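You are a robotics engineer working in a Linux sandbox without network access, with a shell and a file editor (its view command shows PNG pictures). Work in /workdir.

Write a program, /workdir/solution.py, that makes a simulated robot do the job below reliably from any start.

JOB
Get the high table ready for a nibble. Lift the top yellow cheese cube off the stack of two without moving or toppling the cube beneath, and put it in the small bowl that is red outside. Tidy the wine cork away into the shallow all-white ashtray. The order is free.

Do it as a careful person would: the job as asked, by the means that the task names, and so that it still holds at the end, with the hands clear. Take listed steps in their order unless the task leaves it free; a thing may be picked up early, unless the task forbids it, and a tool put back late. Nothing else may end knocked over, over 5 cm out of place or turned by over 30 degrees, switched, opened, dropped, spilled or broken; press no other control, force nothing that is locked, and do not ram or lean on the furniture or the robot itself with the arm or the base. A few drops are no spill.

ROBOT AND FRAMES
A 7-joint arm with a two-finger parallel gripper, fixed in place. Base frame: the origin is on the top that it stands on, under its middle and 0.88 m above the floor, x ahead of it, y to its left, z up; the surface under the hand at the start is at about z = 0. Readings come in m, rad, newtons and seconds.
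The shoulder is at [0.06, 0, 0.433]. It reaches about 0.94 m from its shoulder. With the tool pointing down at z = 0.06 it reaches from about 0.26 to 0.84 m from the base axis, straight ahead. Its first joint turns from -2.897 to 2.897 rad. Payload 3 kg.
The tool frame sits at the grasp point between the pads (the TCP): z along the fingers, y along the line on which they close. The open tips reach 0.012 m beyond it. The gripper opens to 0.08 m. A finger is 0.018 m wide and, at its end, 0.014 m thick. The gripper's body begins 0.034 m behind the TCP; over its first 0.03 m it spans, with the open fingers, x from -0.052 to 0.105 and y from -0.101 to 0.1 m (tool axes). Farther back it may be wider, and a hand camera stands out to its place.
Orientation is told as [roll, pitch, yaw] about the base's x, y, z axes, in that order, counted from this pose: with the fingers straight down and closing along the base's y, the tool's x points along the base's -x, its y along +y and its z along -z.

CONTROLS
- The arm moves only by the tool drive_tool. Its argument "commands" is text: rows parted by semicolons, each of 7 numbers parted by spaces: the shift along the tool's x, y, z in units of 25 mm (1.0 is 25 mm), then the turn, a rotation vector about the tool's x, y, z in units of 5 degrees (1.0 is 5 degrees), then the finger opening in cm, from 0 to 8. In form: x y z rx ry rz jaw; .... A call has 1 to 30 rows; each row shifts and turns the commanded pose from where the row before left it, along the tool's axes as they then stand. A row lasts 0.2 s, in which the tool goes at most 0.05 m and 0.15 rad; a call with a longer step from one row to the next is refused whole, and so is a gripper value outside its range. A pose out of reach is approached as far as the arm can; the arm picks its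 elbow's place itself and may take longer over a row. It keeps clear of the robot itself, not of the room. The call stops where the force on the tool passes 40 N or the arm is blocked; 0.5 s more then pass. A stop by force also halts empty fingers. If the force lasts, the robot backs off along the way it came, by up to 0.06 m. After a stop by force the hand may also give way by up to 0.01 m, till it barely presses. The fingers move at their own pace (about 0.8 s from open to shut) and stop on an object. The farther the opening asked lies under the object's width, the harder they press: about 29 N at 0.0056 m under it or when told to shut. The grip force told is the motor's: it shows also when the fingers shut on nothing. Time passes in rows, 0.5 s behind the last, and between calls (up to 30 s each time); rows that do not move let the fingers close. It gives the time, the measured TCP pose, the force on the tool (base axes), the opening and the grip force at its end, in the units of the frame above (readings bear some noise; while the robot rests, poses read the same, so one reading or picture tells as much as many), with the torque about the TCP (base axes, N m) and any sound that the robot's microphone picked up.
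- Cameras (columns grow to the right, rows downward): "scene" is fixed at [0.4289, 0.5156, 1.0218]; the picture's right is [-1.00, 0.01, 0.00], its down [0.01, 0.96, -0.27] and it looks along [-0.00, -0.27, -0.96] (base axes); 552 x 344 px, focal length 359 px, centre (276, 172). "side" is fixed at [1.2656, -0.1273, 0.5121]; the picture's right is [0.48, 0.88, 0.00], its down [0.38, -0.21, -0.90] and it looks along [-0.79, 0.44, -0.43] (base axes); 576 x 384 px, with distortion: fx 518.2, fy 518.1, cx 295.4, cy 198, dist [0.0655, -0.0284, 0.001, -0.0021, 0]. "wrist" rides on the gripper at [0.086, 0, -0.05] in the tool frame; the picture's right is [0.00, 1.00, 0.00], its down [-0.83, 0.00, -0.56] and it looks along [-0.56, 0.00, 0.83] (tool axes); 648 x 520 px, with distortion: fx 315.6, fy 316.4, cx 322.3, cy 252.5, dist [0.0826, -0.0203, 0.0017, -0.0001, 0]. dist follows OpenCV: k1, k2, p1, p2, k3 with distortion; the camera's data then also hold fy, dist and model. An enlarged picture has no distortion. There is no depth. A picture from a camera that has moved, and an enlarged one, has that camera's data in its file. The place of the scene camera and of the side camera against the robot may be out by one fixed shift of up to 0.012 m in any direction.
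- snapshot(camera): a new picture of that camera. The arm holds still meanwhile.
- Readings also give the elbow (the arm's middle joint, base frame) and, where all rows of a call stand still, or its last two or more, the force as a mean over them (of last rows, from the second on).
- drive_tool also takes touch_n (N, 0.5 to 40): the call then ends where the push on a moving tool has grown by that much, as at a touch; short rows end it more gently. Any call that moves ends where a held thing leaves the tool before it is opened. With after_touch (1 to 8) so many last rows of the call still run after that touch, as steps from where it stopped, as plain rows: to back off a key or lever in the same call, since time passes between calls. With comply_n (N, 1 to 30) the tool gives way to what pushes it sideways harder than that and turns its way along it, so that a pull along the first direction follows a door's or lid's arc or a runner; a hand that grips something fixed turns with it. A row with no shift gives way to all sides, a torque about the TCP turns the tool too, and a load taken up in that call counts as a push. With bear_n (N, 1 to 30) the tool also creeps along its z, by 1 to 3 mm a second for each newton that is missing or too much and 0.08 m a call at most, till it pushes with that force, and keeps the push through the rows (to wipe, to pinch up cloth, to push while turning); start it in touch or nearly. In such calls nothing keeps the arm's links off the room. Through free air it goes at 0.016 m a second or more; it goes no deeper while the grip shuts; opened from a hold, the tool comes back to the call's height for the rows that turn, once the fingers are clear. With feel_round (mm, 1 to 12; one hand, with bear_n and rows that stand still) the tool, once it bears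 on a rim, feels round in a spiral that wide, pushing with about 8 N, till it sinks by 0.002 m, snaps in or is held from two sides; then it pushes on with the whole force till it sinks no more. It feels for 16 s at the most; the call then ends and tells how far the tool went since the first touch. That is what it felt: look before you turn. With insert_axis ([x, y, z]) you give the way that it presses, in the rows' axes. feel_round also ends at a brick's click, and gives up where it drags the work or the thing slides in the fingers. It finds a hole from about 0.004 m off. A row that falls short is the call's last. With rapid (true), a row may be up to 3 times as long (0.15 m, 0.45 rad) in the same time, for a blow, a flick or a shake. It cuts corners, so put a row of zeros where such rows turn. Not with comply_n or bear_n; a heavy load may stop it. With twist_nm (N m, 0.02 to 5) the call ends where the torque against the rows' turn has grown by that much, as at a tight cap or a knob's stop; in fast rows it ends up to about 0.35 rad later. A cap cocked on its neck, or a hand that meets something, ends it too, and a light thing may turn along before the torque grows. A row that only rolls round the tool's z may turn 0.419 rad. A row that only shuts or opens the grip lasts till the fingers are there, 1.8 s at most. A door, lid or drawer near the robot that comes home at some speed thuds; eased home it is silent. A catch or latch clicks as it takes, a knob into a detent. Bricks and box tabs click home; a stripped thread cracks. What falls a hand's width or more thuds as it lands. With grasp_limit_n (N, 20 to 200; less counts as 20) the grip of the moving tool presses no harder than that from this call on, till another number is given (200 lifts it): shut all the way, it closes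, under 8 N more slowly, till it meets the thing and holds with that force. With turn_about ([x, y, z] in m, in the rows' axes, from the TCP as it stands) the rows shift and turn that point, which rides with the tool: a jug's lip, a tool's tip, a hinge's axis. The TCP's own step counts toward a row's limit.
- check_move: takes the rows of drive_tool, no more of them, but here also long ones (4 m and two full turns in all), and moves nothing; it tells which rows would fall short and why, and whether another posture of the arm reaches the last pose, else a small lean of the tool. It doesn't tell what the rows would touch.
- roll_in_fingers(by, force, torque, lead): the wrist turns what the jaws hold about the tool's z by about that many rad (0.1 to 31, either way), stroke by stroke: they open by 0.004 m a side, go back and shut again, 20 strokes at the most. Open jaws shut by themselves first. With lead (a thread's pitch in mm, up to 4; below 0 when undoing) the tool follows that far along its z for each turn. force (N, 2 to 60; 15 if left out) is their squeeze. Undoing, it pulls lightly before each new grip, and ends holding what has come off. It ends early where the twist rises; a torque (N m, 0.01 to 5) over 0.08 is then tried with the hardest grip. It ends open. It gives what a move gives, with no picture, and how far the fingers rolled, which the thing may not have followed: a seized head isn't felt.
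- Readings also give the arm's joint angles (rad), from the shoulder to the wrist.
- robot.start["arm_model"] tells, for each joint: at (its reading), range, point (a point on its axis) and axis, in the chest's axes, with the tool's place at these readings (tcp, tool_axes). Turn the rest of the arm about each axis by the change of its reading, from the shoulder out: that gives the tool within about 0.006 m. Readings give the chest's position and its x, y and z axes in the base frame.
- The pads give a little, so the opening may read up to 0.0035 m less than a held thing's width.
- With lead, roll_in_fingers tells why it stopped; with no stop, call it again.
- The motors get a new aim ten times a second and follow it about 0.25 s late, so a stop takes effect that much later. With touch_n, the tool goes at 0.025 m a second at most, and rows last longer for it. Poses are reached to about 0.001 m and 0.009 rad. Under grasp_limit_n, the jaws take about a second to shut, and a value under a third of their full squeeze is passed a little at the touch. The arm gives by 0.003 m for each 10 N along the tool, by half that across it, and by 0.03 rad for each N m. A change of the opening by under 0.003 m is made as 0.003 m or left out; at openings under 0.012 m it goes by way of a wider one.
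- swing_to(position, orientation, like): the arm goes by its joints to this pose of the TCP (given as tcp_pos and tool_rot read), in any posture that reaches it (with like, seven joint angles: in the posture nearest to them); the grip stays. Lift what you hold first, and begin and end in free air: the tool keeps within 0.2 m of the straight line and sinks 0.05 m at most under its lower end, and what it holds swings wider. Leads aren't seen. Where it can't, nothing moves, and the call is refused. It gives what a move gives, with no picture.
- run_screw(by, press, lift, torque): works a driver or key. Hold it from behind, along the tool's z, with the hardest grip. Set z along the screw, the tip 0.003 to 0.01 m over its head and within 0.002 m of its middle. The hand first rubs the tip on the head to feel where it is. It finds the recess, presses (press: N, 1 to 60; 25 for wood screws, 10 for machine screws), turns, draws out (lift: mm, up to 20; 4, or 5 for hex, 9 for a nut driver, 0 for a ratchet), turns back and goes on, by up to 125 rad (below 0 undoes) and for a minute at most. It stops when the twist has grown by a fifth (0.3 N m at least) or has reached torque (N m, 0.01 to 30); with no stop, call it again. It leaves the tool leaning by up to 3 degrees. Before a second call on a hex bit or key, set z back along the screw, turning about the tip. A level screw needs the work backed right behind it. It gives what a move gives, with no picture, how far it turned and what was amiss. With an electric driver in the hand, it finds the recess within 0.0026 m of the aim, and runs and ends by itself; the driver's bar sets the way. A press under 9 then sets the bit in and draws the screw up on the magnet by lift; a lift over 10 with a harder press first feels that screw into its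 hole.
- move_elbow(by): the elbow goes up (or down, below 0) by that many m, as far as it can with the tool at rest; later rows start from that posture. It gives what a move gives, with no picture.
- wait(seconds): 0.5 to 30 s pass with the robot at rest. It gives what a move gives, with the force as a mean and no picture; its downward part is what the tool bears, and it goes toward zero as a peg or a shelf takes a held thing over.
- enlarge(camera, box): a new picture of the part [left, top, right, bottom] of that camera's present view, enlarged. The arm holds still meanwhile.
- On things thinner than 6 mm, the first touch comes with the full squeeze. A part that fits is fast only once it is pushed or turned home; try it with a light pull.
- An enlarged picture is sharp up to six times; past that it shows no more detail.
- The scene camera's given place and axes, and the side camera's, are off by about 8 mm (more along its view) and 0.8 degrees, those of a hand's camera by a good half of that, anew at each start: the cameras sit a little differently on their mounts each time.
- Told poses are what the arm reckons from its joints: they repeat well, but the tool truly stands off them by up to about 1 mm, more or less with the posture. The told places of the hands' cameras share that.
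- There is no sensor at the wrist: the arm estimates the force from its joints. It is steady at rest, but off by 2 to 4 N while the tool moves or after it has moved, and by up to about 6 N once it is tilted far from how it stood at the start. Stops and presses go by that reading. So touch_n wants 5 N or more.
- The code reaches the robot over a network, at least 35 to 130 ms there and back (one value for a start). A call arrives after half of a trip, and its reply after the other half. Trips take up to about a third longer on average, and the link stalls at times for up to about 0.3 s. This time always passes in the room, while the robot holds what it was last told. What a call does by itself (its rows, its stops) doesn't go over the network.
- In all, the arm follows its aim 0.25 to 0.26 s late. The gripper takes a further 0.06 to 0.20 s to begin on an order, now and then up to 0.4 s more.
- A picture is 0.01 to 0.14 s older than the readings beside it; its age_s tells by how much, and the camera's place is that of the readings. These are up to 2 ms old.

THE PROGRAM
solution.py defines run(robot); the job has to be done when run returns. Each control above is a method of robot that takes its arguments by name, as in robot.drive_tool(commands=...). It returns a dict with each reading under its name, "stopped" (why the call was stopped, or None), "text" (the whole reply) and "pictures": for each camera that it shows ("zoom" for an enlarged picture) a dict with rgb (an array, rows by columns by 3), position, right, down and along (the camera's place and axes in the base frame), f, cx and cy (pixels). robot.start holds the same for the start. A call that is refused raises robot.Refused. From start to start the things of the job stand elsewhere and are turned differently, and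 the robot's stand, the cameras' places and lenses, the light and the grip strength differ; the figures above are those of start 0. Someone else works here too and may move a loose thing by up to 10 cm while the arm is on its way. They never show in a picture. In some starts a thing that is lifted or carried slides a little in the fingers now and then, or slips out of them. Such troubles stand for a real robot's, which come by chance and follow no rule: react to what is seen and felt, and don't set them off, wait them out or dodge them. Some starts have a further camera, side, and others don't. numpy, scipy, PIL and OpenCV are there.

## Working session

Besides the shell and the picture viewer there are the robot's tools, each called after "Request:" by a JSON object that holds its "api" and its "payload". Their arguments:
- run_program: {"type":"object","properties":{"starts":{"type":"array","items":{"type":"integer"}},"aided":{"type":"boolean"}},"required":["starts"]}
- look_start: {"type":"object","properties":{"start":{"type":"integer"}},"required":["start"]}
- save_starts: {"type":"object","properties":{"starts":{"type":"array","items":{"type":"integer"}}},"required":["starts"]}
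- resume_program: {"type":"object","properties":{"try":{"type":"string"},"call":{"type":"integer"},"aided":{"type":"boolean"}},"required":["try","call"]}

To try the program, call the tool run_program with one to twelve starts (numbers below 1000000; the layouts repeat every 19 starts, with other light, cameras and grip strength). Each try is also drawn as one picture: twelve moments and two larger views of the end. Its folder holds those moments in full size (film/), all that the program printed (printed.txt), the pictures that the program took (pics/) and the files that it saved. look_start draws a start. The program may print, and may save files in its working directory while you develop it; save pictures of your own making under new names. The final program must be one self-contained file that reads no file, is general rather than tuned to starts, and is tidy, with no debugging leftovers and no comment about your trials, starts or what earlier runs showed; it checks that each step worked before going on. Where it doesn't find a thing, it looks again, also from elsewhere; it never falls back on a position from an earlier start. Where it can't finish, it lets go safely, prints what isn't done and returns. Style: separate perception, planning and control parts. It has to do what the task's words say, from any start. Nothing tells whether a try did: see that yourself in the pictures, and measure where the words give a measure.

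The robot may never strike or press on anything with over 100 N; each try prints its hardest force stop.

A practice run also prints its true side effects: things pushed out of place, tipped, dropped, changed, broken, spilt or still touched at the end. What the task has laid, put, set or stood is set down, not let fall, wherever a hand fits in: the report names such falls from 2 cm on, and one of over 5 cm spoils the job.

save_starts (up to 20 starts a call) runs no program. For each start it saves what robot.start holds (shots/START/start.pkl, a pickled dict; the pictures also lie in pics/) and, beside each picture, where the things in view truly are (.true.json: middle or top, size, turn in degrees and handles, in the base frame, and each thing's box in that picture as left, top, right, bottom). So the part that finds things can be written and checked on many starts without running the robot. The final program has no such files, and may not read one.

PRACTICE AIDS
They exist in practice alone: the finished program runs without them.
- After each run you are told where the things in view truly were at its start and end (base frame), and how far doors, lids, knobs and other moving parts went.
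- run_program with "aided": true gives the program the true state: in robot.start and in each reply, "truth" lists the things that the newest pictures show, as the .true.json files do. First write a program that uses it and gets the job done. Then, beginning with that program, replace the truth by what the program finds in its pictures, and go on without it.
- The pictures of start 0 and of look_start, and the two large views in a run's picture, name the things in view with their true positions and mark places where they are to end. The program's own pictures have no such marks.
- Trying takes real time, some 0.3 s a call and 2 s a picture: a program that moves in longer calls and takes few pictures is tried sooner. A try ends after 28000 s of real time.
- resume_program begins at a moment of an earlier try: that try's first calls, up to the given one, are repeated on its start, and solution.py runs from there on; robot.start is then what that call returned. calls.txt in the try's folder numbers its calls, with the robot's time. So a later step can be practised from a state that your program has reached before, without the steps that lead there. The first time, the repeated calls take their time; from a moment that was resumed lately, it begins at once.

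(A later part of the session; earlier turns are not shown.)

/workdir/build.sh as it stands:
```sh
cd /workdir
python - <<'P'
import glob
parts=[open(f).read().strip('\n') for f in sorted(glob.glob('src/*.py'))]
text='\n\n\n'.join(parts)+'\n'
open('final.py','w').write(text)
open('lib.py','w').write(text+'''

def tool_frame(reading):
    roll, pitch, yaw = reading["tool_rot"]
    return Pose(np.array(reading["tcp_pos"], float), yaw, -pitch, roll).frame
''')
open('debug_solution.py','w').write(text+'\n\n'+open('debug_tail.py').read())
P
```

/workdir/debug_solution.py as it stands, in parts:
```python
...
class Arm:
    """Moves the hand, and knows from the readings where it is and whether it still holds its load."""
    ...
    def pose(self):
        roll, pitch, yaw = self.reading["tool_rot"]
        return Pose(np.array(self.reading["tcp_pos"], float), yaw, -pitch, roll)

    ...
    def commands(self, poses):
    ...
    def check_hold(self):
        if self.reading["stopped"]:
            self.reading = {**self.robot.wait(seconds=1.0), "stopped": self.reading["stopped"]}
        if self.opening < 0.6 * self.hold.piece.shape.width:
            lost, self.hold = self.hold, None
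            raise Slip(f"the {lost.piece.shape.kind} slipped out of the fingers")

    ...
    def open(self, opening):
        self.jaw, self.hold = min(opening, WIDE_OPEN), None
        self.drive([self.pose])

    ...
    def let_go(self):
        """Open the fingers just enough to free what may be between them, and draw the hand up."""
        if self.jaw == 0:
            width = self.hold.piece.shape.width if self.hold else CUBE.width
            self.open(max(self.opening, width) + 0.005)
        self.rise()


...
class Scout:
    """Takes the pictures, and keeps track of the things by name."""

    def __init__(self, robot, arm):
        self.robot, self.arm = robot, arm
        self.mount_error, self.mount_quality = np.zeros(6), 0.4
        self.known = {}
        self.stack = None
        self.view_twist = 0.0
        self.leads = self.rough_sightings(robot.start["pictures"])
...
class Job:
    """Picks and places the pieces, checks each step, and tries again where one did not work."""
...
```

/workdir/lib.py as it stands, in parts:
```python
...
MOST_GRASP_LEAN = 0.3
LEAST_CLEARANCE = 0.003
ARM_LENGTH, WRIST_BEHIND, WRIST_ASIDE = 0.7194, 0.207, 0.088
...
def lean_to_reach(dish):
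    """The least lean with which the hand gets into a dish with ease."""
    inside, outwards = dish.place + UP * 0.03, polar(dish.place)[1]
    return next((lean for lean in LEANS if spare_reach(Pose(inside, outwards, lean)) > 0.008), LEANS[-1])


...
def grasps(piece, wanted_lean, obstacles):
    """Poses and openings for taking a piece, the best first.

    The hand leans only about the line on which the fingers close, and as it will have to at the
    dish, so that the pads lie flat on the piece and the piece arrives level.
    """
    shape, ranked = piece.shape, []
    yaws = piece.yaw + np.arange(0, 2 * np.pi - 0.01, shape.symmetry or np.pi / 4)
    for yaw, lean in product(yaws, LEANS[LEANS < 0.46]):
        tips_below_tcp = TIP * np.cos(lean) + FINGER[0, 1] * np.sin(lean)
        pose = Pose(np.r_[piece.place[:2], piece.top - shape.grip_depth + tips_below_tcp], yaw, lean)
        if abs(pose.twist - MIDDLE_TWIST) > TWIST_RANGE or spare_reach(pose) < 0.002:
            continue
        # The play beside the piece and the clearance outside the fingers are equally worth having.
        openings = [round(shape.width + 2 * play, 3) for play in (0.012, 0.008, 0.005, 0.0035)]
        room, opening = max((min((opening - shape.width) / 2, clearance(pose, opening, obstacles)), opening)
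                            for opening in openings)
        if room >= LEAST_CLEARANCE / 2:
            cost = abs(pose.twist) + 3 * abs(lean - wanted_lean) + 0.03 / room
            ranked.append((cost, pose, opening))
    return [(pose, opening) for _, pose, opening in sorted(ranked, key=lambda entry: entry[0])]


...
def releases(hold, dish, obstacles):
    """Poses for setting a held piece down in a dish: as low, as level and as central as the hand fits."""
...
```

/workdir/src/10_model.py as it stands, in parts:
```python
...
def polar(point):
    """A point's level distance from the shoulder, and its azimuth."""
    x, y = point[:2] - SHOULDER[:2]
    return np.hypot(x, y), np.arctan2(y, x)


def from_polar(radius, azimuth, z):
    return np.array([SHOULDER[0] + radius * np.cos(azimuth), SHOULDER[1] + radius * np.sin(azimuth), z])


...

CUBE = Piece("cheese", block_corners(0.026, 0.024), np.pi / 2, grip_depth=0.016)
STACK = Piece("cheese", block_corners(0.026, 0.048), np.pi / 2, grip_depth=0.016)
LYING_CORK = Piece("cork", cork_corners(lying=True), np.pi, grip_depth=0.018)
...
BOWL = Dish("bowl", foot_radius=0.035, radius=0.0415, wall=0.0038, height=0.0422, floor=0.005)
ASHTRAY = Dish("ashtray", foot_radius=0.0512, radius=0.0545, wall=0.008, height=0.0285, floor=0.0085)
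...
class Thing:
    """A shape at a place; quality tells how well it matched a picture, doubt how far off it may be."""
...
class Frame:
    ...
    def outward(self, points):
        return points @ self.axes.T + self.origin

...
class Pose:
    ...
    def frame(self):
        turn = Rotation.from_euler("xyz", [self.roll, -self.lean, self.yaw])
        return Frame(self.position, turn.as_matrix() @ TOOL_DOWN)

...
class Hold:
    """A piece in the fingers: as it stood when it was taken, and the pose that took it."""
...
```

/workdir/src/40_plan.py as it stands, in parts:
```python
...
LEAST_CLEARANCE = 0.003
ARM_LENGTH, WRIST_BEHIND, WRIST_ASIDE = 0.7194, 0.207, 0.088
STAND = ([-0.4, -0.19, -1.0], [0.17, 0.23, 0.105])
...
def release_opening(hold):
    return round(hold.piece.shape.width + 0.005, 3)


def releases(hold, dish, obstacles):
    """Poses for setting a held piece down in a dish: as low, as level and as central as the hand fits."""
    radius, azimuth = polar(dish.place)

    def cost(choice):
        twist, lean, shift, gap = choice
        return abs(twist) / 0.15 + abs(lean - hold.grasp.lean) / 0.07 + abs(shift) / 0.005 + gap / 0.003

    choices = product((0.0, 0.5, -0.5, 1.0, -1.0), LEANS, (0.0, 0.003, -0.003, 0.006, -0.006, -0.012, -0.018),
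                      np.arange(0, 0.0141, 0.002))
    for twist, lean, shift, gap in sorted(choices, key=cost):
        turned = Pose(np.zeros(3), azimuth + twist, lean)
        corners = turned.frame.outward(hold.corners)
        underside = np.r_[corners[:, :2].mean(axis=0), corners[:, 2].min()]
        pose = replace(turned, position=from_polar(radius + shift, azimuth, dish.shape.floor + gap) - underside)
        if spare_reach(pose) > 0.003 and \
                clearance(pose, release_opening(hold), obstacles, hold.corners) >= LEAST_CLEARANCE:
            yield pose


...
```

```bash
cd /workdir && sed -i 's/grip_depth=0.016/grip_depth=0.015/' src/10_model.py && sed -i 's/^LEAST_CLEARANCE = 0.003/LEAST_CLEARANCE = 0.002/; s/room >= LEAST_CLEARANCE \/ 2/room >= LEAST_CLEARANCE/' src/40_plan.py && sh build.sh && cp debug_solution.py solution.py && python - <<'E'
from lib import *
import time
for r in (0.5,0.78,0.8,0.83,0.845,0.86):
  for dish,pc,lv in ((BOWL,CUBE,.024),(ASHTRAY,LYING_CORK,0)):
    d=Thing(dish,from_polar(r,.6,0)); p=Thing(pc,from_polar(.42,.3,lv),.4); t=time.time()
    g,o=grasps(p,min(lean_to_reach(d),MOST_GRASP_LEAN),[d])[0]; h=Hold(p,g); q=next(releases(h,d,[d]),None)
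    print(r,dish.kind,'grasp lean',round(g.lean,2),'z',round(g.position[2],4),o,'release',q and (round(q.lean,2),round(q.twist,2),round(q.position[2],4),'shift',round(polar(q.position)[0]-r,4),'gap',round(q.frame.outward(h.corners)[:,2].min()-dish.floor,4)),round(time.time()-t,2))
E
```

```text
0.5 bowl grasp lean 0.0 z 0.045 0.05 release (np.float64(0.0), np.float64(0.0), np.float64(0.03), 'shift', np.float64(0.0), 'gap', np.float64(0.004)) 0.07
0.5 ashtray grasp lean 0.0 z 0.0146 0.045 release (np.float64(0.0), np.float64(0.0), np.float64(0.0231), 'shift', np.float64(0.0), 'gap', np.float64(0.0)) 0.05
0.78 bowl grasp lean 0.05 z 0.0454 0.05 release (np.float64(0.05), np.float64(0.0), np.float64(0.0304), 'shift', np.float64(0.0), 'gap', np.float64(0.004)) 0.06
0.78 ashtray grasp lean 0.05 z 0.015 0.045 release (np.float64(0.05), np.float64(0.0), np.float64(0.0235), 'shift', np.float64(0.0), 'gap', np.float64(-0.0)) 0.04
0.8 bowl grasp lean 0.2 z 0.0465 0.05 release (np.float64(0.2), np.float64(0.0), np.float64(0.0335), 'shift', np.float64(0.0), 'gap', np.float64(0.006)) 0.07
0.8 ashtray grasp lean 0.2 z 0.0161 0.045 release (np.float64(0.2), np.float64(0.0), np.float64(0.0246), 'shift', np.float64(0.0), 'gap', np.float64(0.0)) 0.04
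0.83 bowl grasp lean 0.3 z 0.0471 0.05 release (np.float64(0.35), np.float64(0.0), np.float64(0.0347), 'shift', np.float64(-0.0006), 'gap', np.float64(0.006)) 0.06
0.83 ashtray grasp lean 0.3 z 0.0167 0.045 release (np.float64(0.35), np.float64(0.0), np.float64(0.0263), 'shift', np.float64(-0.0033), 'gap', np.float64(0.0)) 0.05
0.845 bowl grasp lean 0.3 z 0.0471 0.05 release (np.float64(0.5), np.float64(0.0), np.float64(0.0381), 'shift', np.float64(-0.0022), 'gap', np.float64(0.008)) 0.09
0.845 ashtray grasp lean 0.3 z 0.0167 0.045 release (np.float64(0.45), np.float64(-0.0), np.float64(0.0282), 'shift', np.float64(-0.007), 'gap', np.float64(0.0)) 0.05
0.86 bowl grasp lean 0.3 z 0.0471 0.05 release (np.float64(0.55), np.float64(0.0), np.float64(0.0444), 'shift', np.float64(-0.0088), 'gap', np.float64(0.014)) 0.14
0.86 ashtray grasp lean 0.3 z 0.0167 0.045 release (np.float64(0.5), np.float64(0.0), np.float64(0.0291), 'shift', np.float64(-0.0193), 'gap', np.float64(0.0)) 0.07
```

Request:
{"api": "run_program", "payload": {"starts": [210,211,212,213,214,215,216,217,218,219,220,221]}}

```text
start 210: the program ran to its end; ended at 69 s after 46 calls; force stops 0; side effects: none; picture: runs/010_start210/film.png
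truly, at the start (base frame, m): hard cheese cube middle [0.409, -0.161, 0.036], turned 87.0 degrees; ramekin middle [0.849, -0.155, 0.021], turned -61.0 degrees; wine cork middle [0.388, 0.0, 0.01], turned 87.0 degrees; white ashtray middle [0.408, 0.135, 0.014], turned -162.0 degrees; hard cheese cube middle [0.409, -0.161, 0.012], turned 87.0 degrees
truly, at the end (base frame, m): hard cheese cube middle [0.849, -0.155, 0.017], turned 78.0 degrees; ramekin middle [0.849, -0.155, 0.021], turned -61.0 degrees; wine cork middle [0.408, 0.134, 0.019], turned 111.0 degrees; white ashtray middle [0.408, 0.135, 0.014], turned -162.0 degrees; hard cheese cube middle [0.409, -0.161, 0.012], turned 87.0 degrees
truly, parts that move: far beige bar stool seat turns from 0 (shut) to 360 (open) degrees: 0 at the start, 0 to 0 on the way, 0 at the end; near beige bar stool seat turns from 0 (shut) to 360 (open) degrees: 0 at the start, 0 to 0 on the way, 0 at the end
The cheese is in the bowl.
The cork is in the ashtray.
pics 15 clock 68.9

start 211: the program ran to its end; ended at 90 s after 63 calls; force stops 0; side effects: none; picture: runs/010_start211/film.png
truly, at the start (base frame, m): hard cheese cube middle [0.448, 0.203, 0.036], turned 130.0 degrees; ramekin middle [0.799, 0.263, 0.021], turned -96.0 degrees; wine cork middle [0.323, 0.306, 0.01], turned 130.0 degrees; white ashtray middle [0.62, 0.544, 0.014], turned 33.0 degrees; hard cheese cube middle [0.448, 0.203, 0.012], turned 130.0 degrees
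truly, at the end (base frame, m): hard cheese cube middle [0.798, 0.263, 0.017], turned 111.0 degrees; ramekin middle [0.798, 0.263, 0.021], turned -95.0 degrees; wine cork middle [0.62, 0.543, 0.018], turned 135.0 degrees; white ashtray middle [0.62, 0.544, 0.014], turned 33.0 degrees; hard cheese cube middle [0.448, 0.203, 0.012], turned 130.0 degrees
truly, parts that move: near black bar stool seat turns from 0 (shut) to 360 (open) degrees: -0 at the start, -0 to -0 on the way, -0 at the end; far beige bar stool seat turns from 0 (shut) to 360 (open) degrees: 0 at the start, 0 to 0 on the way, 0 at the end; near beige bar stool seat turns from 0 (shut) to 360 (open) degrees: 0 at the start, 0 to 0 on the way, 0 at the end
Trouble: the cheese slipped out of the fingers.
The cheese is in the bowl.
The cork is in the ashtray.
pics 19 clock 89.6

start 212: the program ran to its end; ended at 67 s after 47 calls; force stops 0; side effects: none; picture: runs/010_start212/film.png
truly, at the start (base frame, m): hard cheese cube middle [0.406, 0.264, 0.036], turned 132.0 degrees; ramekin middle [0.617, 0.284, 0.021], turned -35.0 degrees; wine cork middle [0.277, 0.363, 0.01], turned 132.0 degrees; white ashtray middle [0.488, 0.569, 0.014], turned 34.0 degrees; hard cheese cube middle [0.406, 0.264, 0.012], turned 132.0 degrees
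truly, at the end (base frame, m): hard cheese cube middle [0.617, 0.283, 0.017], turned 117.0 degrees; ramekin middle [0.617, 0.284, 0.021], turned -35.0 degrees; wine cork middle [0.487, 0.567, 0.019], turned 144.0 degrees; white ashtray middle [0.488, 0.569, 0.014], turned 34.0 degrees; hard cheese cube middle [0.406, 0.264, 0.012], turned 132.0 degrees
truly, parts that move: far beige bar stool seat turns from 0 (shut) to 360 (open) degrees: 0 at the start, 0 to 0 on the way, 0 at the end; near beige bar stool seat turns from 0 (shut) to 360 (open) degrees: 0 at the start, 0 to 0 on the way, 0 at the end
The cheese is in the bowl.
The cork is in the ashtray.
pics 15 clock 66.5

start 213: the program ran to its end; ended at 74 s after 48 calls; force stops 0; side effects: none; picture: runs/010_start213/film.png
truly, at the start (base frame, m): hard cheese cube middle [0.379, 0.27, 0.036], turned 135.0 degrees; ramekin middle [0.377, 0.512, 0.021], turned -48.0 degrees; wine cork middle [0.246, 0.364, 0.01], turned 135.0 degrees; white ashtray middle [0.522, 0.569, 0.014], turned -166.0 degrees; hard cheese cube middle [0.379, 0.27, 0.012], turned 135.0 degrees
truly, at the end (base frame, m): hard cheese cube middle [0.377, 0.513, 0.017], turned 148.0 degrees; ramekin middle [0.377, 0.512, 0.021], turned -48.0 degrees; wine cork middle [0.52, 0.567, 0.018], turned 142.0 degrees; white ashtray middle [0.522, 0.569, 0.014], turned -166.0 degrees; hard cheese cube middle [0.379, 0.27, 0.012], turned 135.0 degrees
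truly, parts that move: near beige bar stool seat turns from 0 (shut) to 360 (open) degrees: 0 at the start, 0 to 0 on the way, 0 at the end; far beige bar stool seat turns from 0 (shut) to 360 (open) degrees: 0 at the start, 0 to 0 on the way, 0 at the end
The cheese is in the bowl.
The cork is in the ashtray.
pics 15 clock 73.8

start 214: the program ran to its end; ended at 65 s after 47 calls; force stops 0; side effects: none; picture: runs/010_start214/film.png
truly, at the start (base frame, m): hard cheese cube middle [0.407, 0.238, 0.036], turned 132.0 degrees; ramekin middle [0.714, 0.346, 0.021], turned 43.0 degrees; wine cork middle [0.278, 0.337, 0.01], turned 132.0 degrees; white ashtray middle [0.348, 0.433, 0.014], turned 80.0 degrees; hard cheese cube middle [0.407, 0.238, 0.012], turned 132.0 degrees
truly, at the end (base frame, m): hard cheese cube middle [0.714, 0.347, 0.017], turned 118.0 degrees; ramekin middle [0.714, 0.347, 0.021], turned 43.0 degrees; wine cork middle [0.347, 0.431, 0.019], turned 147.0 degrees; white ashtray middle [0.348, 0.433, 0.014], turned 80.0 degrees; hard cheese cube middle [0.407, 0.238, 0.012], turned 132.0 degrees
truly, parts that move: far beige bar stool seat turns from 0 (shut) to 360 (open) degrees: 0 at the start, 0 to 0 on the way, 0 at the end; near beige bar stool seat turns from 0 (shut) to 360 (open) degrees: 0 at the start, 0 to 0 on the way, 0 at the end
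The cheese is in the bowl.
The cork is in the ashtray.
pics 15 clock 64.5

start 215: the program ran to its end; ended at 70 s after 46 calls; force stops 0; side effects: none; picture: runs/010_start215/film.png
truly, at the start (base frame, m): hard cheese cube middle [0.397, 0.235, 0.036], turned 128.0 degrees; ramekin middle [0.547, 0.199, 0.021], turned 35.0 degrees; wine cork middle [0.275, 0.343, 0.01], turned 128.0 degrees; white ashtray middle [0.584, 0.607, 0.014], turned -154.0 degrees; hard cheese cube middle [0.397, 0.235, 0.012], turned 128.0 degrees
truly, at the end (base frame, m): hard cheese cube middle [0.546, 0.199, 0.017], turned 112.0 degrees; ramekin middle [0.547, 0.199, 0.021], turned 34.0 degrees; wine cork middle [0.583, 0.606, 0.018], turned 140.0 degrees; white ashtray middle [0.584, 0.607, 0.014], turned -154.0 degrees; hard cheese cube middle [0.397, 0.235, 0.012], turned 128.0 degrees
truly, parts that move: far beige bar stool seat turns from 0 (shut) to 360 (open) degrees: 0 at the start, 0 to 0 on the way, 0 at the end; near beige bar stool seat turns from 0 (shut) to 360 (open) degrees: 0 at the start, 0 to 0 on the way, 0 at the end
The cheese is in the bowl.
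The cork is in the ashtray.
pics 15 clock 69.5

start 216: the program ran to its end; ended at 63 s after 47 calls; force stops 0; side effects: none; picture: runs/010_start216/film.png
truly, at the start (base frame, m): hard cheese cube middle [0.425, 0.271, 0.036], turned 133.0 degrees; ramekin middle [0.537, 0.389, 0.021], turned 97.0 degrees; wine cork middle [0.295, 0.368, 0.01], turned 133.0 degrees; white ashtray middle [0.516, 0.591, 0.014], turned -41.0 degrees; hard cheese cube middle [0.425, 0.271, 0.012], turned 133.0 degrees
truly, at the end (base frame, m): hard cheese cube middle [0.538, 0.389, 0.017], turned 129.0 degrees; ramekin middle [0.538, 0.39, 0.021], turned 98.0 degrees; wine cork middle [0.515, 0.589, 0.019], turned 143.0 degrees; white ashtray middle [0.516, 0.591, 0.014], turned -41.0 degrees; hard cheese cube middle [0.425, 0.271, 0.012], turned 133.0 degrees
truly, parts that move: far beige bar stool seat turns from 0 (shut) to 360 (open) degrees: 0 at the start, 0 to 0 on the way, 0 at the end; near beige bar stool seat turns from 0 (shut) to 360 (open) degrees: 0 at the start, 0 to 0 on the way, 0 at the end
The cheese is in the bowl.
The cork is in the ashtray.
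pics 15 clock 62.4

start 217: the program ran to its end; ended at 75 s after 47 calls; force stops 0; side effects: none; picture: runs/010_start217/film.png
truly, at the start (base frame, m): hard cheese cube middle [0.343, 0.246, 0.036], turned 138.0 degrees; ramekin middle [0.599, 0.418, 0.021], turned 102.0 degrees; wine cork middle [0.204, 0.33, 0.01], turned 138.0 degrees; white ashtray middle [0.354, 0.6, 0.014], turned -166.0 degrees; hard cheese cube middle [0.343, 0.246, 0.012], turned 138.0 degrees
truly, at the end (base frame, m): hard cheese cube middle [0.6, 0.419, 0.017], turned 128.0 degrees; ramekin middle [0.599, 0.418, 0.021], turned 103.0 degrees; wine cork middle [0.354, 0.599, 0.019], turned -25.0 degrees; white ashtray middle [0.354, 0.6, 0.014], turned -166.0 degrees; hard cheese cube middle [0.343, 0.246, 0.012], turned 138.0 degrees
truly, parts that move: near beige bar stool seat turns from 0 (shut) to 360 (open) degrees: 0 at the start, 0 to 0 on the way, 0 at the end; far beige bar stool seat turns from 0 (shut) to 360 (open) degrees: 0 at the start, 0 to 0 on the way, 0 at the end
The cheese is in the bowl.
The cork is in the ashtray.
pics 15 clock 75.1

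start 218: the program ran to its end; ended at 68 s after 47 calls; force stops 0; side effects: none; picture: runs/010_start218/film.png
truly, at the start (base frame, m): hard cheese cube middle [0.408, 0.278, 0.036], turned 138.0 degrees; ramekin middle [0.682, 0.549, 0.021], turned 112.0 degrees; wine cork middle [0.27, 0.363, 0.01], turned 138.0 degrees; white ashtray middle [0.465, 0.63, 0.014], turned -31.0 degrees; hard cheese cube middle [0.408, 0.278, 0.012], turned 138.0 degrees
truly, at the end (base frame, m): hard cheese cube middle [0.682, 0.547, 0.017], turned 132.0 degrees; ramekin middle [0.683, 0.549, 0.021], turned 113.0 degrees; wine cork middle [0.464, 0.627, 0.018], turned 147.0 degrees; white ashtray middle [0.465, 0.63, 0.014], turned -31.0 degrees; hard cheese cube middle [0.408, 0.278, 0.012], turned 138.0 degrees
truly, parts that move: near beige bar stool seat turns from 0 (shut) to 360 (open) degrees: 0 at the start, 0 to 0 on the way, 0 at the end; far beige bar stool seat turns from 0 (shut) to 360 (open) degrees: 0 at the start, 0 to 0 on the way, 0 at the end
The cheese is in the bowl.
The cork is in the ashtray.
pics 15 clock 67.8

start 219: the program ran to its end; ended at 67 s after 48 calls; force stops 0; side effects: none; picture: runs/010_start219/film.png
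truly, at the start (base frame, m): hard cheese cube middle [0.352, 0.256, 0.036], turned 140.0 degrees; ramekin middle [0.589, 0.228, 0.021], turned -170.0 degrees; wine cork middle [0.211, 0.336, 0.01], turned 140.0 degrees; white ashtray middle [0.412, 0.517, 0.014], turned 42.0 degrees; hard cheese cube middle [0.352, 0.256, 0.012], turned 140.0 degrees
truly, at the end (base frame, m): hard cheese cube middle [0.589, 0.228, 0.017], turned 113.0 degrees; ramekin middle [0.589, 0.229, 0.021], turned -170.0 degrees; wine cork middle [0.412, 0.517, 0.019], turned 146.0 degrees; white ashtray middle [0.412, 0.517, 0.014], turned 42.0 degrees; hard cheese cube middle [0.352, 0.256, 0.012], turned 140.0 degrees
truly, parts that move: far beige bar stool seat turns from 0 (shut) to 360 (open) degrees: 0 at the start, 0 to 0 on the way, 0 at the end; near beige bar stool seat turns from 0 (shut) to 360 (open) degrees: 0 at the start, 0 to 0 on the way, 0 at the end
The cheese is in the bowl.
The cork is in the ashtray.
pics 15 clock 66.5

start 220: the program ran to its end; ended at 65 s after 47 calls; force stops 0; side effects: none; picture: runs/010_start220/film.png
truly, at the start (base frame, m): hard cheese cube middle [0.506, -0.081, 0.036], turned 95.0 degrees; ramekin middle [0.692, -0.119, 0.021], turned 146.0 degrees; wine cork middle [0.462, 0.076, 0.01], turned 95.0 degrees; white ashtray middle [0.68, 0.1, 0.014], turned -85.0 degrees; hard cheese cube middle [0.506, -0.081, 0.012], turned 95.0 degrees
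truly, at the end (base frame, m): hard cheese cube middle [0.692, -0.12, 0.017], turned 78.0 degrees; ramekin middle [0.693, -0.12, 0.021], turned 145.0 degrees; wine cork middle [0.68, 0.1, 0.019], turned 100.0 degrees; white ashtray middle [0.68, 0.1, 0.014], turned -85.0 degrees; hard cheese cube middle [0.506, -0.081, 0.012], turned 95.0 degrees
truly, parts that move: far beige bar stool seat turns from 0 (shut) to 360 (open) degrees: 0 at the start, 0 to 0 on the way, 0 at the end; near beige bar stool seat turns from 0 (shut) to 360 (open) degrees: 0 at the start, 0 to 0 on the way, 0 at the end
The cheese is in the bowl.
The cork is in the ashtray.
pics 15 clock 64.9

start 221: the program ran to its end; ended at 74 s after 46 calls; force stops 0; side effects: none; picture: runs/010_start221/film.png
truly, at the start (base frame, m): hard cheese cube middle [0.365, 0.285, 0.036], turned 137.0 degrees; ramekin middle [0.697, 0.413, 0.021], turned 67.0 degrees; wine cork middle [0.229, 0.374, 0.01], turned 137.0 degrees; white ashtray middle [0.488, 0.586, 0.014], turned -177.0 degrees; hard cheese cube middle [0.365, 0.285, 0.012], turned 137.0 degrees
truly, at the end (base frame, m): hard cheese cube middle [0.696, 0.413, 0.017], turned 124.0 degrees; ramekin middle [0.697, 0.413, 0.021], turned 67.0 degrees; wine cork middle [0.486, 0.584, 0.019], turned 145.0 degrees; white ashtray middle [0.488, 0.586, 0.014], turned -177.0 degrees; hard cheese cube middle [0.365, 0.285, 0.012], turned 137.0 degrees
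truly, parts that move: near black bar stool seat turns from 0 (shut) to 360 (open) degrees: -0 at the start, -0 to -0 on the way, -0 at the end; far beige bar stool seat turns from 0 (shut) to 360 (open) degrees: 0 at the start, 0 to 0 on the way, 0 at the end; near beige bar stool seat turns from 0 (shut) to 360 (open) degrees: 0 at the start, 0 to 0 on the way, 0 at the end
The cheese is in the bowl.
The cork is in the ashtray.
pics 15 clock 73.3
```

```bash
cd /workdir && for s in 210 212 215 216 217 218 219 220 221; do echo == $s; grep drive_tool runs/010_start$s/trace.txt | awk '/grasp_limit/{g++} g==1&&/touch_n/{p=1} p&&n<3{print; n++}' | cut -c12-200; done; sed -n '14,36p' runs/010_start211/trace.txt | cut -c1-260
```

```text
== 210
11 {'touch_n': 8} 28.9 [0.8476, -0.1547, 0.0337] [0.005, -0.202, -0.195] F [0.1, 0.3, 0.4] w 0.0254 18.3 None []
1 {} 30.5 [0.8476, -0.1548, 0.0338] [0.005, -0.202, -0.195] F [-0.9, -0.1, 1.7] w 0.0314 0.1 None []
11 {} 33.3 [0.8481, -0.1552, 0.0897] [0.005, -0.202, -0.195] F [-1.1, 0.2, 0.6] w 0.0314 0.1 None []
== 212
12 {'touch_n': 8} 24.0 [0.6174, 0.2832, 0.0301] [0.002, 0.002, 0.476] F [1.2, -1.6, -1.8] w 0.0253 17.4 None []
1 {} 25.7 [0.6176, 0.283, 0.0303] [-0.002, 0.004, 0.477] F [0.8, -2.5, -1.5] w 0.0306 0.1 None []
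12 {} 28.7 [0.6175, 0.2834, 0.0899] [-0.002, 0.002, 0.477] F [-0.1, -2.1, -1.9] w 0.0306 0.0 None []
== 215
12 {'touch_n': 8} 23.7 [0.5462, 0.1988, 0.0297] [0.0, -0.002, 0.386] F [-0.7, -0.1, 1.4] w 0.0252 16.2 None []
1 {} 25.4 [0.5465, 0.1991, 0.0298] [0.0, -0.002, 0.386] F [-1.2, -0.3, 1.2] w 0.0306 0.1 None []
12 {} 28.4 [0.5464, 0.1993, 0.0898] [0.0, -0.004, 0.386] F [1.4, -0.6, 1.0] w 0.0309 0.1 None []
== 216
12 {'touch_n': 8} 22.0 [0.5384, 0.3888, 0.0285] [-0.007, -0.002, 0.681] F [-1.7, -0.1, 2.8] w 0.0252 18.4 None []
1 {} 23.3 [0.5384, 0.3893, 0.0296] [-0.007, -0.003, 0.682] F [-2.3, -1.1, 4.2] w 0.0308 0.0 None []
12 {} 26.2 [0.5385, 0.3889, 0.0891] [-0.007, -0.002, 0.681] F [-0.5, -1.8, -0.1] w 0.0311 0.1 None []
== 217
12 {'touch_n': 8} 25.9 [0.5996, 0.4194, 0.0286] [0.0, -0.003, 0.656] F [-0.6, 1.4, 0.2] w 0.0253 17.4 None []
1 {} 26.9 [0.5999, 0.4195, 0.0291] [0.0, -0.005, 0.656] F [-0.1, 1.5, 1.4] w 0.031 0.1 None []
12 {} 29.9 [0.5992, 0.4183, 0.0895] [0.0, -0.003, 0.656] F [0.5, 0.5, -1.7] w 0.0312 0.0 None []
== 218
11 {'touch_n': 8} 28.0 [0.6814, 0.5483, 0.0351] [-0.005, -0.351, 0.726] F [0.1, -1.9, -1.1] w 0.0252 16.4 None []
1 {} 29.0 [0.6817, 0.5479, 0.035] [0.002, -0.356, 0.724] F [0.1, -2.1, -0.3] w 0.0311 0.0 None []
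11 {} 31.8 [0.682, 0.5483, 0.0896] [0.002, -0.356, 0.724] F [-1.1, -2.2, -0.7] w 0.0311 0.3 None []
== 219
12 {'touch_n': 8} 24.4 [0.589, 0.2291, 0.0292] [0.0, 0.004, 0.401] F [1.2, -0.6, 0.2] w 0.0253 17.9 None []
1 {} 26.0 [0.5886, 0.2292, 0.0293] [0.0, 0.002, 0.401] F [-1.1, 0.0, 2.0] w 0.0307 0.1 None []
12 {} 29.0 [0.5888, 0.2297, 0.09] [0.0, 0.002, 0.401] F [0.7, -1.1, -3.0] w 0.0308 0.1 None []
== 220
12 {'touch_n': 8} 23.8 [0.6935, -0.1194, 0.029] [-0.004, -0.002, -0.187] F [0.6, -0.4, 1.2] w 0.0252 17.8 None []
1 {} 25.5 [0.6936, -0.1196, 0.0296] [-0.001, 0.007, -0.187] F [0.7, 0.4, 2.6] w 0.0311 0.1 None []
12 {} 28.5 [0.6939, -0.1193, 0.0893] [0.0, 0.007, -0.187] F [0.1, -0.7, -0.2] w 0.0311 0.0 None []
== 221
12 {'touch_n': 8} 30.4 [0.6966, 0.4137, 0.0295] [0.002, -0.002, 0.581] F [2.0, -0.7, 0.9] w 0.0252 18.3 None []
1 {} 32.0 [0.6965, 0.4133, 0.0286] [0.009, 0.003, 0.581] F [1.4, -1.0, -0.2] w 0.0312 0.0 None []
12 {} 35.0 [0.6963, 0.4138, 0.0892] [0.009, 0.003, 0.581] F [1.6, -0.9, -0.7] w 0.0312 0.1 None []
drive_tool 9 {'touch_n': 8} 13.4 [0.4476, 0.2031, 0.0461] [0.003, -0.101, 0.682] F [-0.6, -0.4, 1.0] w 0.0499 0.0 None []
snap 3 wrist
   still_sees True
drive_tool 1 {'grasp_limit_n': 20} 15.5 [0.4476, 0.2031, 0.0461] [0.003, -0.101, 0.682] F [-0.5, -0.5, 0.7] w 0.0254 17.1 None []
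drive_tool 9 {} 18.4 [0.4478, 0.203, 0.0902] [0.005, -0.096, 0.681] F [-0.1, -0.5, -1.8] w 0.0251 19.9 None []
check_move every row is in reach
drive_tool 19 {} 21.0 [0.6093, 0.2434, 0.0905] [-0.002, -0.099, 0.524] F [-0.9, 0.0, -0.1] w 0.0084 0.1 stopped in row 10: the held thing left the tool; the commanded pose is now the measured one [('stopped in row 10', 'the held thing left the tool; the comman
wait 1 {'seconds': 1.0} 22.5 [0.6093, 0.2435, 0.0905] [-0.002, -0.101, 0.522] F [-1.6, -0.3, 0.2] w 0.0006 0.1 None []
drive_tool 1 {} 23.7 [0.6093, 0.2435, 0.0905] [-0.002, -0.101, 0.522] F [-1.6, -0.3, 0.1] w 0.0307 0.1 None []
drive_tool 7 {} 25.7 [0.7895, 0.2594, 0.17] [0.002, 0.002, 0.342] F [-1.7, -1.3, 0.0] w 0.0797 0.2 None []
snap 4 wrist
   sees BOWL[0.7987 0.2629 0.    ] y-0 q0.94 0.1s
drive_tool 7 {} 27.9 [0.6001, 0.2398, 0.1696] [-0.003, -0.002, 0.421] F [0.7, -0.8, 0.8] w 0.0797 0.0 None []
snap 5 wrist
   sees CUBE[0.5668 0.2351 0.    ] y32 q1.00; BOWL[0.797  0.2613 0.    ] y0 q0.99 0.3s
check_move every row is in reach
drive_tool 3 {} 29.8 [0.5669, 0.2357, 0.0902] [0.002, -0.105, 0.555] F [-0.5, 0.0, 0.6] w 0.0499 0.0 None []
snap 6 wrist
   sees CUBE[0.5668 0.2351 0.    ] y32 q1.00; BOWL[0.7949 0.2605 0.    ] y0 q0.69 0.3s
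check_move every row is in reach
drive_tool 13 {'touch_n': 8} 34.1 [0.5665, 0.2336, 0.0213] [0.003, -0.094, 0.562] F [-2.0, -0.7, 2.0] w 0.0499 0.0 None []
snap 7 wrist
   still_sees True
```

```bash
cd /workdir && sed -i 's/grip_depth=0.015/grip_depth=0.014/' src/10_model.py && python - <<'E'
p='src/40_plan.py'; s=open(p).read()
s=s.replace("LEAST_CLEARANCE = 0.002\n","GRASP_CLEARANCE, RELEASE_CLEARANCE = 0.002, 0.0035\n")
s=s.replace("room >= LEAST_CLEARANCE","room >= GRASP_CLEARANCE").replace(">= LEAST_CLEARANCE",">= RELEASE_CLEARANCE")
s=s.replace("hold.piece.shape.width + 0.005, 3)","hold.piece.shape.width + RELEASE_PLAY, 3)").replace("ARM_LENGTH, WRIST_BEHIND","RELEASE_PLAY = 0.004\nARM_LENGTH, WRIST_BEHIND",1)
s=s.replace("np.arange(0, 0.0141, 0.002)","np.arange(0, 0.0151, 0.0015)")
open(p,'w').write(s)
p='src/50_control.py'; s=open(p).read()
s=s.replace("max(self.opening, width) + 0.005","max(self.opening, width) + RELEASE_PLAY")
open(p,'w').write(s)
E
cat > fault_tail.py <<'E'
_run2 = run
def run(robot):
    rng = np.random.default_rng(int(robot.start['pictures']['wrist']['rgb'].sum()) + SEED)
    slips = {k: [(rng.choice(SLIP_PHASES), rng.uniform(0.1, 0.95))] if SLIP_PHASES else [] for k in ('cheese', 'cork')}
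    moves = {k: rng.choice(MOVE_PHASES) for k in ('cheese', 'cork', 'bowl', 'ashtray')} if MOVE_PHASES else {}
    drive, glance = Arm.drive, Scout.glance
    def drive2(s, poses, **o):
        todo = slips[s.hold.piece.shape.kind] if s.hold else []
        dz = poses[-1].position[2] - s.pose.position[2]
        phase = 'lift' if dz > .02 else 'down' if dz < -.02 else 'carry' if len(poses) > 4 else ''
        if todo and todo[0][0] == phase:
            k = max(1, int(todo.pop()[1] * len(poses)))
            s.robot.drive_tool(commands=s.commands(poses[:k]), **o)
            s.robot.drive_tool(commands='0 0 0 0 0 0 4')
            s.reading = {**s.robot.drive_tool(commands='0 0 0 0 0 0 0'), 'stopped': 'the held thing left the tool'}
            print('FAULT slip', phase, np.round(s.pose.position, 3)); s.check_hold()
        else: drive(s, poses, **o)
    def shifted(t, lo, hi):
        a = rng.uniform(0, 6.28); d = rng.uniform(lo, hi) * np.array([np.cos(a), np.sin(a), 0])
        return replace(t, place=t.place + d), d
    approach = Job.approach
    def approach2(s, name, plan, leeway):
        how = moves.pop(name, None)
        if how == 'early':
            s.scout.known[name], d = shifted(s.scout.known[name], .03, .1); print('FAULT early', name, np.round(d[:2], 3))
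        if how == 'late':
            _, d = shifted(s.scout.known[name], .012, .06); n = [0]
            s.scout.known[name] = replace(s.scout.known[name], place=s.scout.known[name].place + d)
            old = s.scout.known[name]
            def once(): del s.scout.glance; return {name: old}
            s.scout.glance = once; print('FAULT late', name, np.round(d[:2], 3))
        return approach(s, name, plan, leeway)
    Arm.drive, Job.approach = drive2, approach2
    try: _run2(robot)
    finally: Arm.drive, Job.approach = drive, approach
E
cat > fault.sh <<'E'
cd /workdir; sh build.sh; (cat debug_solution.py; echo; echo "SEED, SLIP_PHASES, MOVE_PHASES = $1"; cat fault_tail.py) > solution.py
E
sh fault.sh "0, ['lift','carry','carry','down'], []"
```

```text
(no output)
```

Request:
{"api": "run_program", "payload": {"starts": [300,301,302,303,304,305,306,307], "aided": true}}

```text
start 300: the program ran to its end; ended at 101 s after 69 calls; force stops 0; side effects: none; picture: runs/011_start300/film.png
truly, at the start (base frame, m): hard cheese cube middle [0.365, 0.254, 0.036], turned 132.0 degrees; ramekin middle [0.744, 0.301, 0.021], turned 102.0 degrees; wine cork middle [0.237, 0.354, 0.01], turned 132.0 degrees; white ashtray middle [0.317, 0.595, 0.014], turned -29.0 degrees; hard cheese cube middle [0.365, 0.254, 0.012], turned 132.0 degrees
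truly, at the end (base frame, m): hard cheese cube middle [0.744, 0.301, 0.017], turned 114.0 degrees; ramekin middle [0.744, 0.3, 0.021], turned 102.0 degrees; wine cork middle [0.318, 0.593, 0.019], turned 157.0 degrees; white ashtray middle [0.317, 0.595, 0.014], turned -29.0 degrees; hard cheese cube middle [0.365, 0.254, 0.012], turned 132.0 degrees
truly, parts that move: near black bar stool seat turns from 0 (shut) to 360 (open) degrees: -0 at the start, -0 to -0 on the way, -0 at the end; near beige bar stool seat turns from 0 (shut) to 360 (open) degrees: 0 at the start, 0 to 0 on the way, 0 at the end; far beige bar stool seat turns from 0 (shut) to 360 (open) degrees: 0 at the start, 0 to 0 on the way, 0 at the end
FAULT slip down [0.744 0.3   0.039]
The cheese is in the bowl.
FAULT slip carry [0.294 0.514 0.091]
Trouble: the cork slipped out of the fingers.
The cork is in the ashtray.
pics 19 clock 101.2

start 301: the program ran to its end; ended at 60 s after 46 calls; force stops 0; side effects: none; picture: runs/011_start301/film.png
truly, at the start (base frame, m): hard cheese cube middle [0.365, 0.286, 0.036], turned 141.0 degrees; ramekin middle [0.567, 0.437, 0.021], turned -43.0 degrees; wine cork middle [0.222, 0.363, 0.01], turned 141.0 degrees; white ashtray middle [0.343, 0.442, 0.014], turned -109.0 degrees; hard cheese cube middle [0.365, 0.286, 0.012], turned 141.0 degrees
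truly, at the end (base frame, m): hard cheese cube middle [0.567, 0.437, 0.017], turned 131.0 degrees; ramekin middle [0.567, 0.437, 0.021], turned -43.0 degrees; wine cork middle [0.3, 0.419, 0.039], turned 101.0 degrees; white ashtray middle [0.343, 0.442, 0.014], turned -109.0 degrees; hard cheese cube middle [0.365, 0.286, 0.012], turned 141.0 degrees
truly, parts that move: far beige bar stool seat turns from 0 (shut) to 360 (open) degrees: 0 at the start, 0 to 0 on the way, 0 at the end
FAULT slip down [0.568 0.438 0.066]
Trouble: the cheese slipped out of the fingers.
The cheese is in the bowl.
FAULT slip carry [0.302 0.421 0.09 ]
Trouble: the cork slipped out of the fingers.
The cork is in the ashtray.
pics 12 clock 60.0

start 302: the program ran to its end; ended at 85 s after 68 calls; force stops 0; side effects: none; picture: runs/011_start302/film.png
truly, at the start (base frame, m): hard cheese cube middle [0.394, 0.232, 0.036], turned 129.0 degrees; ramekin middle [0.593, 0.259, 0.021], turned 12.0 degrees; wine cork middle [0.27, 0.337, 0.01], turned 129.0 degrees; white ashtray middle [0.204, 0.444, 0.014], turned 142.0 degrees; hard cheese cube middle [0.394, 0.232, 0.012], turned 129.0 degrees
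truly, at the end (base frame, m): hard cheese cube middle [0.593, 0.258, 0.017], turned 116.0 degrees; ramekin middle [0.593, 0.259, 0.021], turned 12.0 degrees; wine cork middle [0.18, 0.454, 0.018], turned 131.0 degrees; white ashtray middle [0.204, 0.444, 0.014], turned 142.0 degrees; hard cheese cube middle [0.394, 0.232, 0.012], turned 129.0 degrees
truly, parts that move: far beige bar stool seat turns from 0 (shut) to 360 (open) degrees: 0 at the start, 0 to 0 on the way, 0 at the end
FAULT slip carry [0.476 0.25  0.09 ]
Trouble: the cheese slipped out of the fingers.
The cheese is in the bowl.
FAULT slip carry [0.221 0.422 0.09 ]
Trouble: the cork slipped out of the fingers.
The cork is in the ashtray.
pics 19 clock 84.9

start 303: the program ran to its end; ended at 105 s after 68 calls; force stops 0; side effects: none; picture: runs/011_start303/film.png
truly, at the start (base frame, m): hard cheese cube middle [0.354, 0.225, 0.036], turned 133.0 degrees; ramekin middle [0.719, 0.408, 0.021], turned -70.0 degrees; wine cork middle [0.224, 0.323, 0.01], turned 133.0 degrees; white ashtray middle [0.341, 0.336, 0.014], turned -46.0 degrees; hard cheese cube middle [0.354, 0.225, 0.012], turned 133.0 degrees
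truly, at the end (base frame, m): hard cheese cube middle [0.719, 0.408, 0.018], turned 122.0 degrees; ramekin middle [0.719, 0.408, 0.021], turned -70.0 degrees; wine cork middle [0.317, 0.338, 0.019], turned -8.0 degrees; white ashtray middle [0.341, 0.336, 0.014], turned -46.0 degrees; hard cheese cube middle [0.354, 0.225, 0.012], turned 133.0 degrees
truly, parts that move: far beige bar stool seat turns from 0 (shut) to 360 (open) degrees: 0 at the start, 0 to 0 on the way, 0 at the end
FAULT slip carry [0.374 0.236 0.09 ]
Trouble: the cheese slipped out of the fingers.
still_sees false cheese
The cheese is in the bowl.
FAULT slip carry [0.317 0.336 0.09 ]
Trouble: the cork slipped out of the fingers.
The cork is in the ashtray.
pics 18 clock 105.3

start 304: the program ran to its end; ended at 119 s after 82 calls; force stops 0; side effects: none; picture: runs/011_start304/film.png
truly, at the start (base frame, m): hard cheese cube middle [0.426, 0.231, 0.036], turned 130.0 degrees; ramekin middle [0.704, 0.111, 0.021], turned -72.0 degrees; wine cork middle [0.301, 0.335, 0.01], turned 130.0 degrees; white ashtray middle [0.644, 0.558, 0.014], turned -72.0 degrees; hard cheese cube middle [0.426, 0.231, 0.012], turned 130.0 degrees
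truly, at the end (base frame, m): hard cheese cube middle [0.704, 0.11, 0.017], turned 100.0 degrees; ramekin middle [0.704, 0.111, 0.021], turned -72.0 degrees; wine cork middle [0.643, 0.558, 0.019], turned 135.0 degrees; white ashtray middle [0.644, 0.558, 0.014], turned -72.0 degrees; hard cheese cube middle [0.426, 0.231, 0.012], turned 130.0 degrees
truly, parts that move: near black bar stool seat turns from 0 (shut) to 360 (open) degrees: -0 at the start, -0 to -0 on the way, -0 at the end; far beige bar stool seat turns from 0 (shut) to 360 (open) degrees: 0 at the start, 0 to 0 on the way, 0 at the end; near beige bar stool seat turns from 0 (shut) to 360 (open) degrees: 0 at the start, 0 to 0 on the way, 0 at the end
FAULT slip carry [0.532 0.209 0.091]
Trouble: the cheese slipped out of the fingers.
The cheese is in the bowl.
FAULT slip carry [0.574 0.527 0.091]
Trouble: the cork slipped out of the fingers.
The cork is in the ashtray.
pics 23 clock 119.3

start 305: the program ran to its end; ended at 112 s after 83 calls; force stops 0; side effects: none; picture: runs/011_start305/film.png
truly, at the start (base frame, m): hard cheese cube middle [0.409, -0.161, 0.036], turned 87.0 degrees; ramekin middle [0.849, -0.155, 0.021], turned -61.0 degrees; wine cork middle [0.388, 0.0, 0.01], turned 87.0 degrees; white ashtray middle [0.408, 0.135, 0.014], turned -162.0 degrees; hard cheese cube middle [0.409, -0.161, 0.012], turned 87.0 degrees
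truly, at the end (base frame, m): hard cheese cube middle [0.849, -0.153, 0.017], turned 79.0 degrees; ramekin middle [0.849, -0.155, 0.021], turned -61.0 degrees; wine cork middle [0.404, 0.064, 0.011], turned 99.0 degrees; white ashtray middle [0.408, 0.135, 0.014], turned -162.0 degrees; hard cheese cube middle [0.409, -0.161, 0.012], turned 87.0 degrees
truly, parts that move: far beige bar stool seat turns from 0 (shut) to 360 (open) degrees: 0 at the start, 0 to 0 on the way, 0 at the end
FAULT slip carry [ 0.612 -0.183  0.091]
Trouble: the cheese slipped out of the fingers.
The cheese is in the bowl.
FAULT slip carry [0.405 0.064 0.09 ]
Trouble: the cork slipped out of the fingers.
Trouble: the fingers cannot get round the cork.
Trouble: the fingers cannot get round the cork.
Trouble: the fingers cannot get round the cork.
Trouble: the fingers cannot get round the cork.
Trouble: the fingers cannot get round the cork.
Not done: the cork is not in the ashtray.
pics 27 clock 111.8

start 306: the program ran to its end; ended at 80 s after 51 calls; force stops 0; side effects: none; picture: runs/011_start306/film.png
truly, at the start (base frame, m): hard cheese cube middle [0.448, 0.203, 0.036], turned 130.0 degrees; ramekin middle [0.799, 0.263, 0.021], turned -96.0 degrees; wine cork middle [0.323, 0.306, 0.01], turned 130.0 degrees; white ashtray middle [0.62, 0.544, 0.014], turned 33.0 degrees; hard cheese cube middle [0.448, 0.203, 0.012], turned 130.0 degrees
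truly, at the end (base frame, m): hard cheese cube middle [0.798, 0.263, 0.017], turned 110.0 degrees; ramekin middle [0.799, 0.263, 0.021], turned -96.0 degrees; wine cork middle [0.618, 0.543, 0.019], turned 135.0 degrees; white ashtray middle [0.62, 0.544, 0.014], turned 33.0 degrees; hard cheese cube middle [0.448, 0.203, 0.012], turned 130.0 degrees
truly, parts that move: near black bar stool seat turns from 0 (shut) to 360 (open) degrees: -0 at the start, -0 to -0 on the way, -0 at the end; far beige bar stool seat turns from 0 (shut) to 360 (open) degrees: 0 at the start, 0 to 0 on the way, 0 at the end; near beige bar stool seat turns from 0 (shut) to 360 (open) degrees: 0 at the start, 0 to 0 on the way, 0 at the end
FAULT slip down [0.798 0.265 0.052]
Trouble: the cheese slipped out of the fingers.
The cheese is in the bowl.
FAULT slip down [0.619 0.544 0.053]
Trouble: the cork slipped out of the fingers.
The cork is in the ashtray.
pics 13 clock 79.9

start 307: the program ran to its end; ended at 92 s after 66 calls; force stops 0; side effects: none; picture: runs/011_start307/film.png
truly, at the start (base frame, m): hard cheese cube middle [0.406, 0.264, 0.036], turned 132.0 degrees; ramekin middle [0.617, 0.284, 0.021], turned -35.0 degrees; wine cork middle [0.277, 0.363, 0.01], turned 132.0 degrees; white ashtray middle [0.488, 0.569, 0.014], turned 34.0 degrees; hard cheese cube middle [0.406, 0.264, 0.012], turned 132.0 degrees
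truly, at the end (base frame, m): hard cheese cube middle [0.617, 0.286, 0.017], turned 117.0 degrees; ramekin middle [0.617, 0.284, 0.021], turned -35.0 degrees; wine cork middle [0.488, 0.569, 0.018], turned 144.0 degrees; white ashtray middle [0.488, 0.569, 0.014], turned 34.0 degrees; hard cheese cube middle [0.406, 0.264, 0.012], turned 132.0 degrees
truly, parts that move: far beige bar stool seat turns from 0 (shut) to 360 (open) degrees: 0 at the start, 0 to 0 on the way, 0 at the end; near beige bar stool seat turns from 0 (shut) to 360 (open) degrees: 0 at the start, 0 to 0 on the way, 0 at the end
FAULT slip down [0.617 0.285 0.073]
Trouble: the cheese slipped out of the fingers.
The cheese is in the bowl.
FAULT slip lift [0.277 0.363 0.035]
Trouble: the cork slipped out of the fingers.
The cork is in the ashtray.
pics 18 clock 91.9
```

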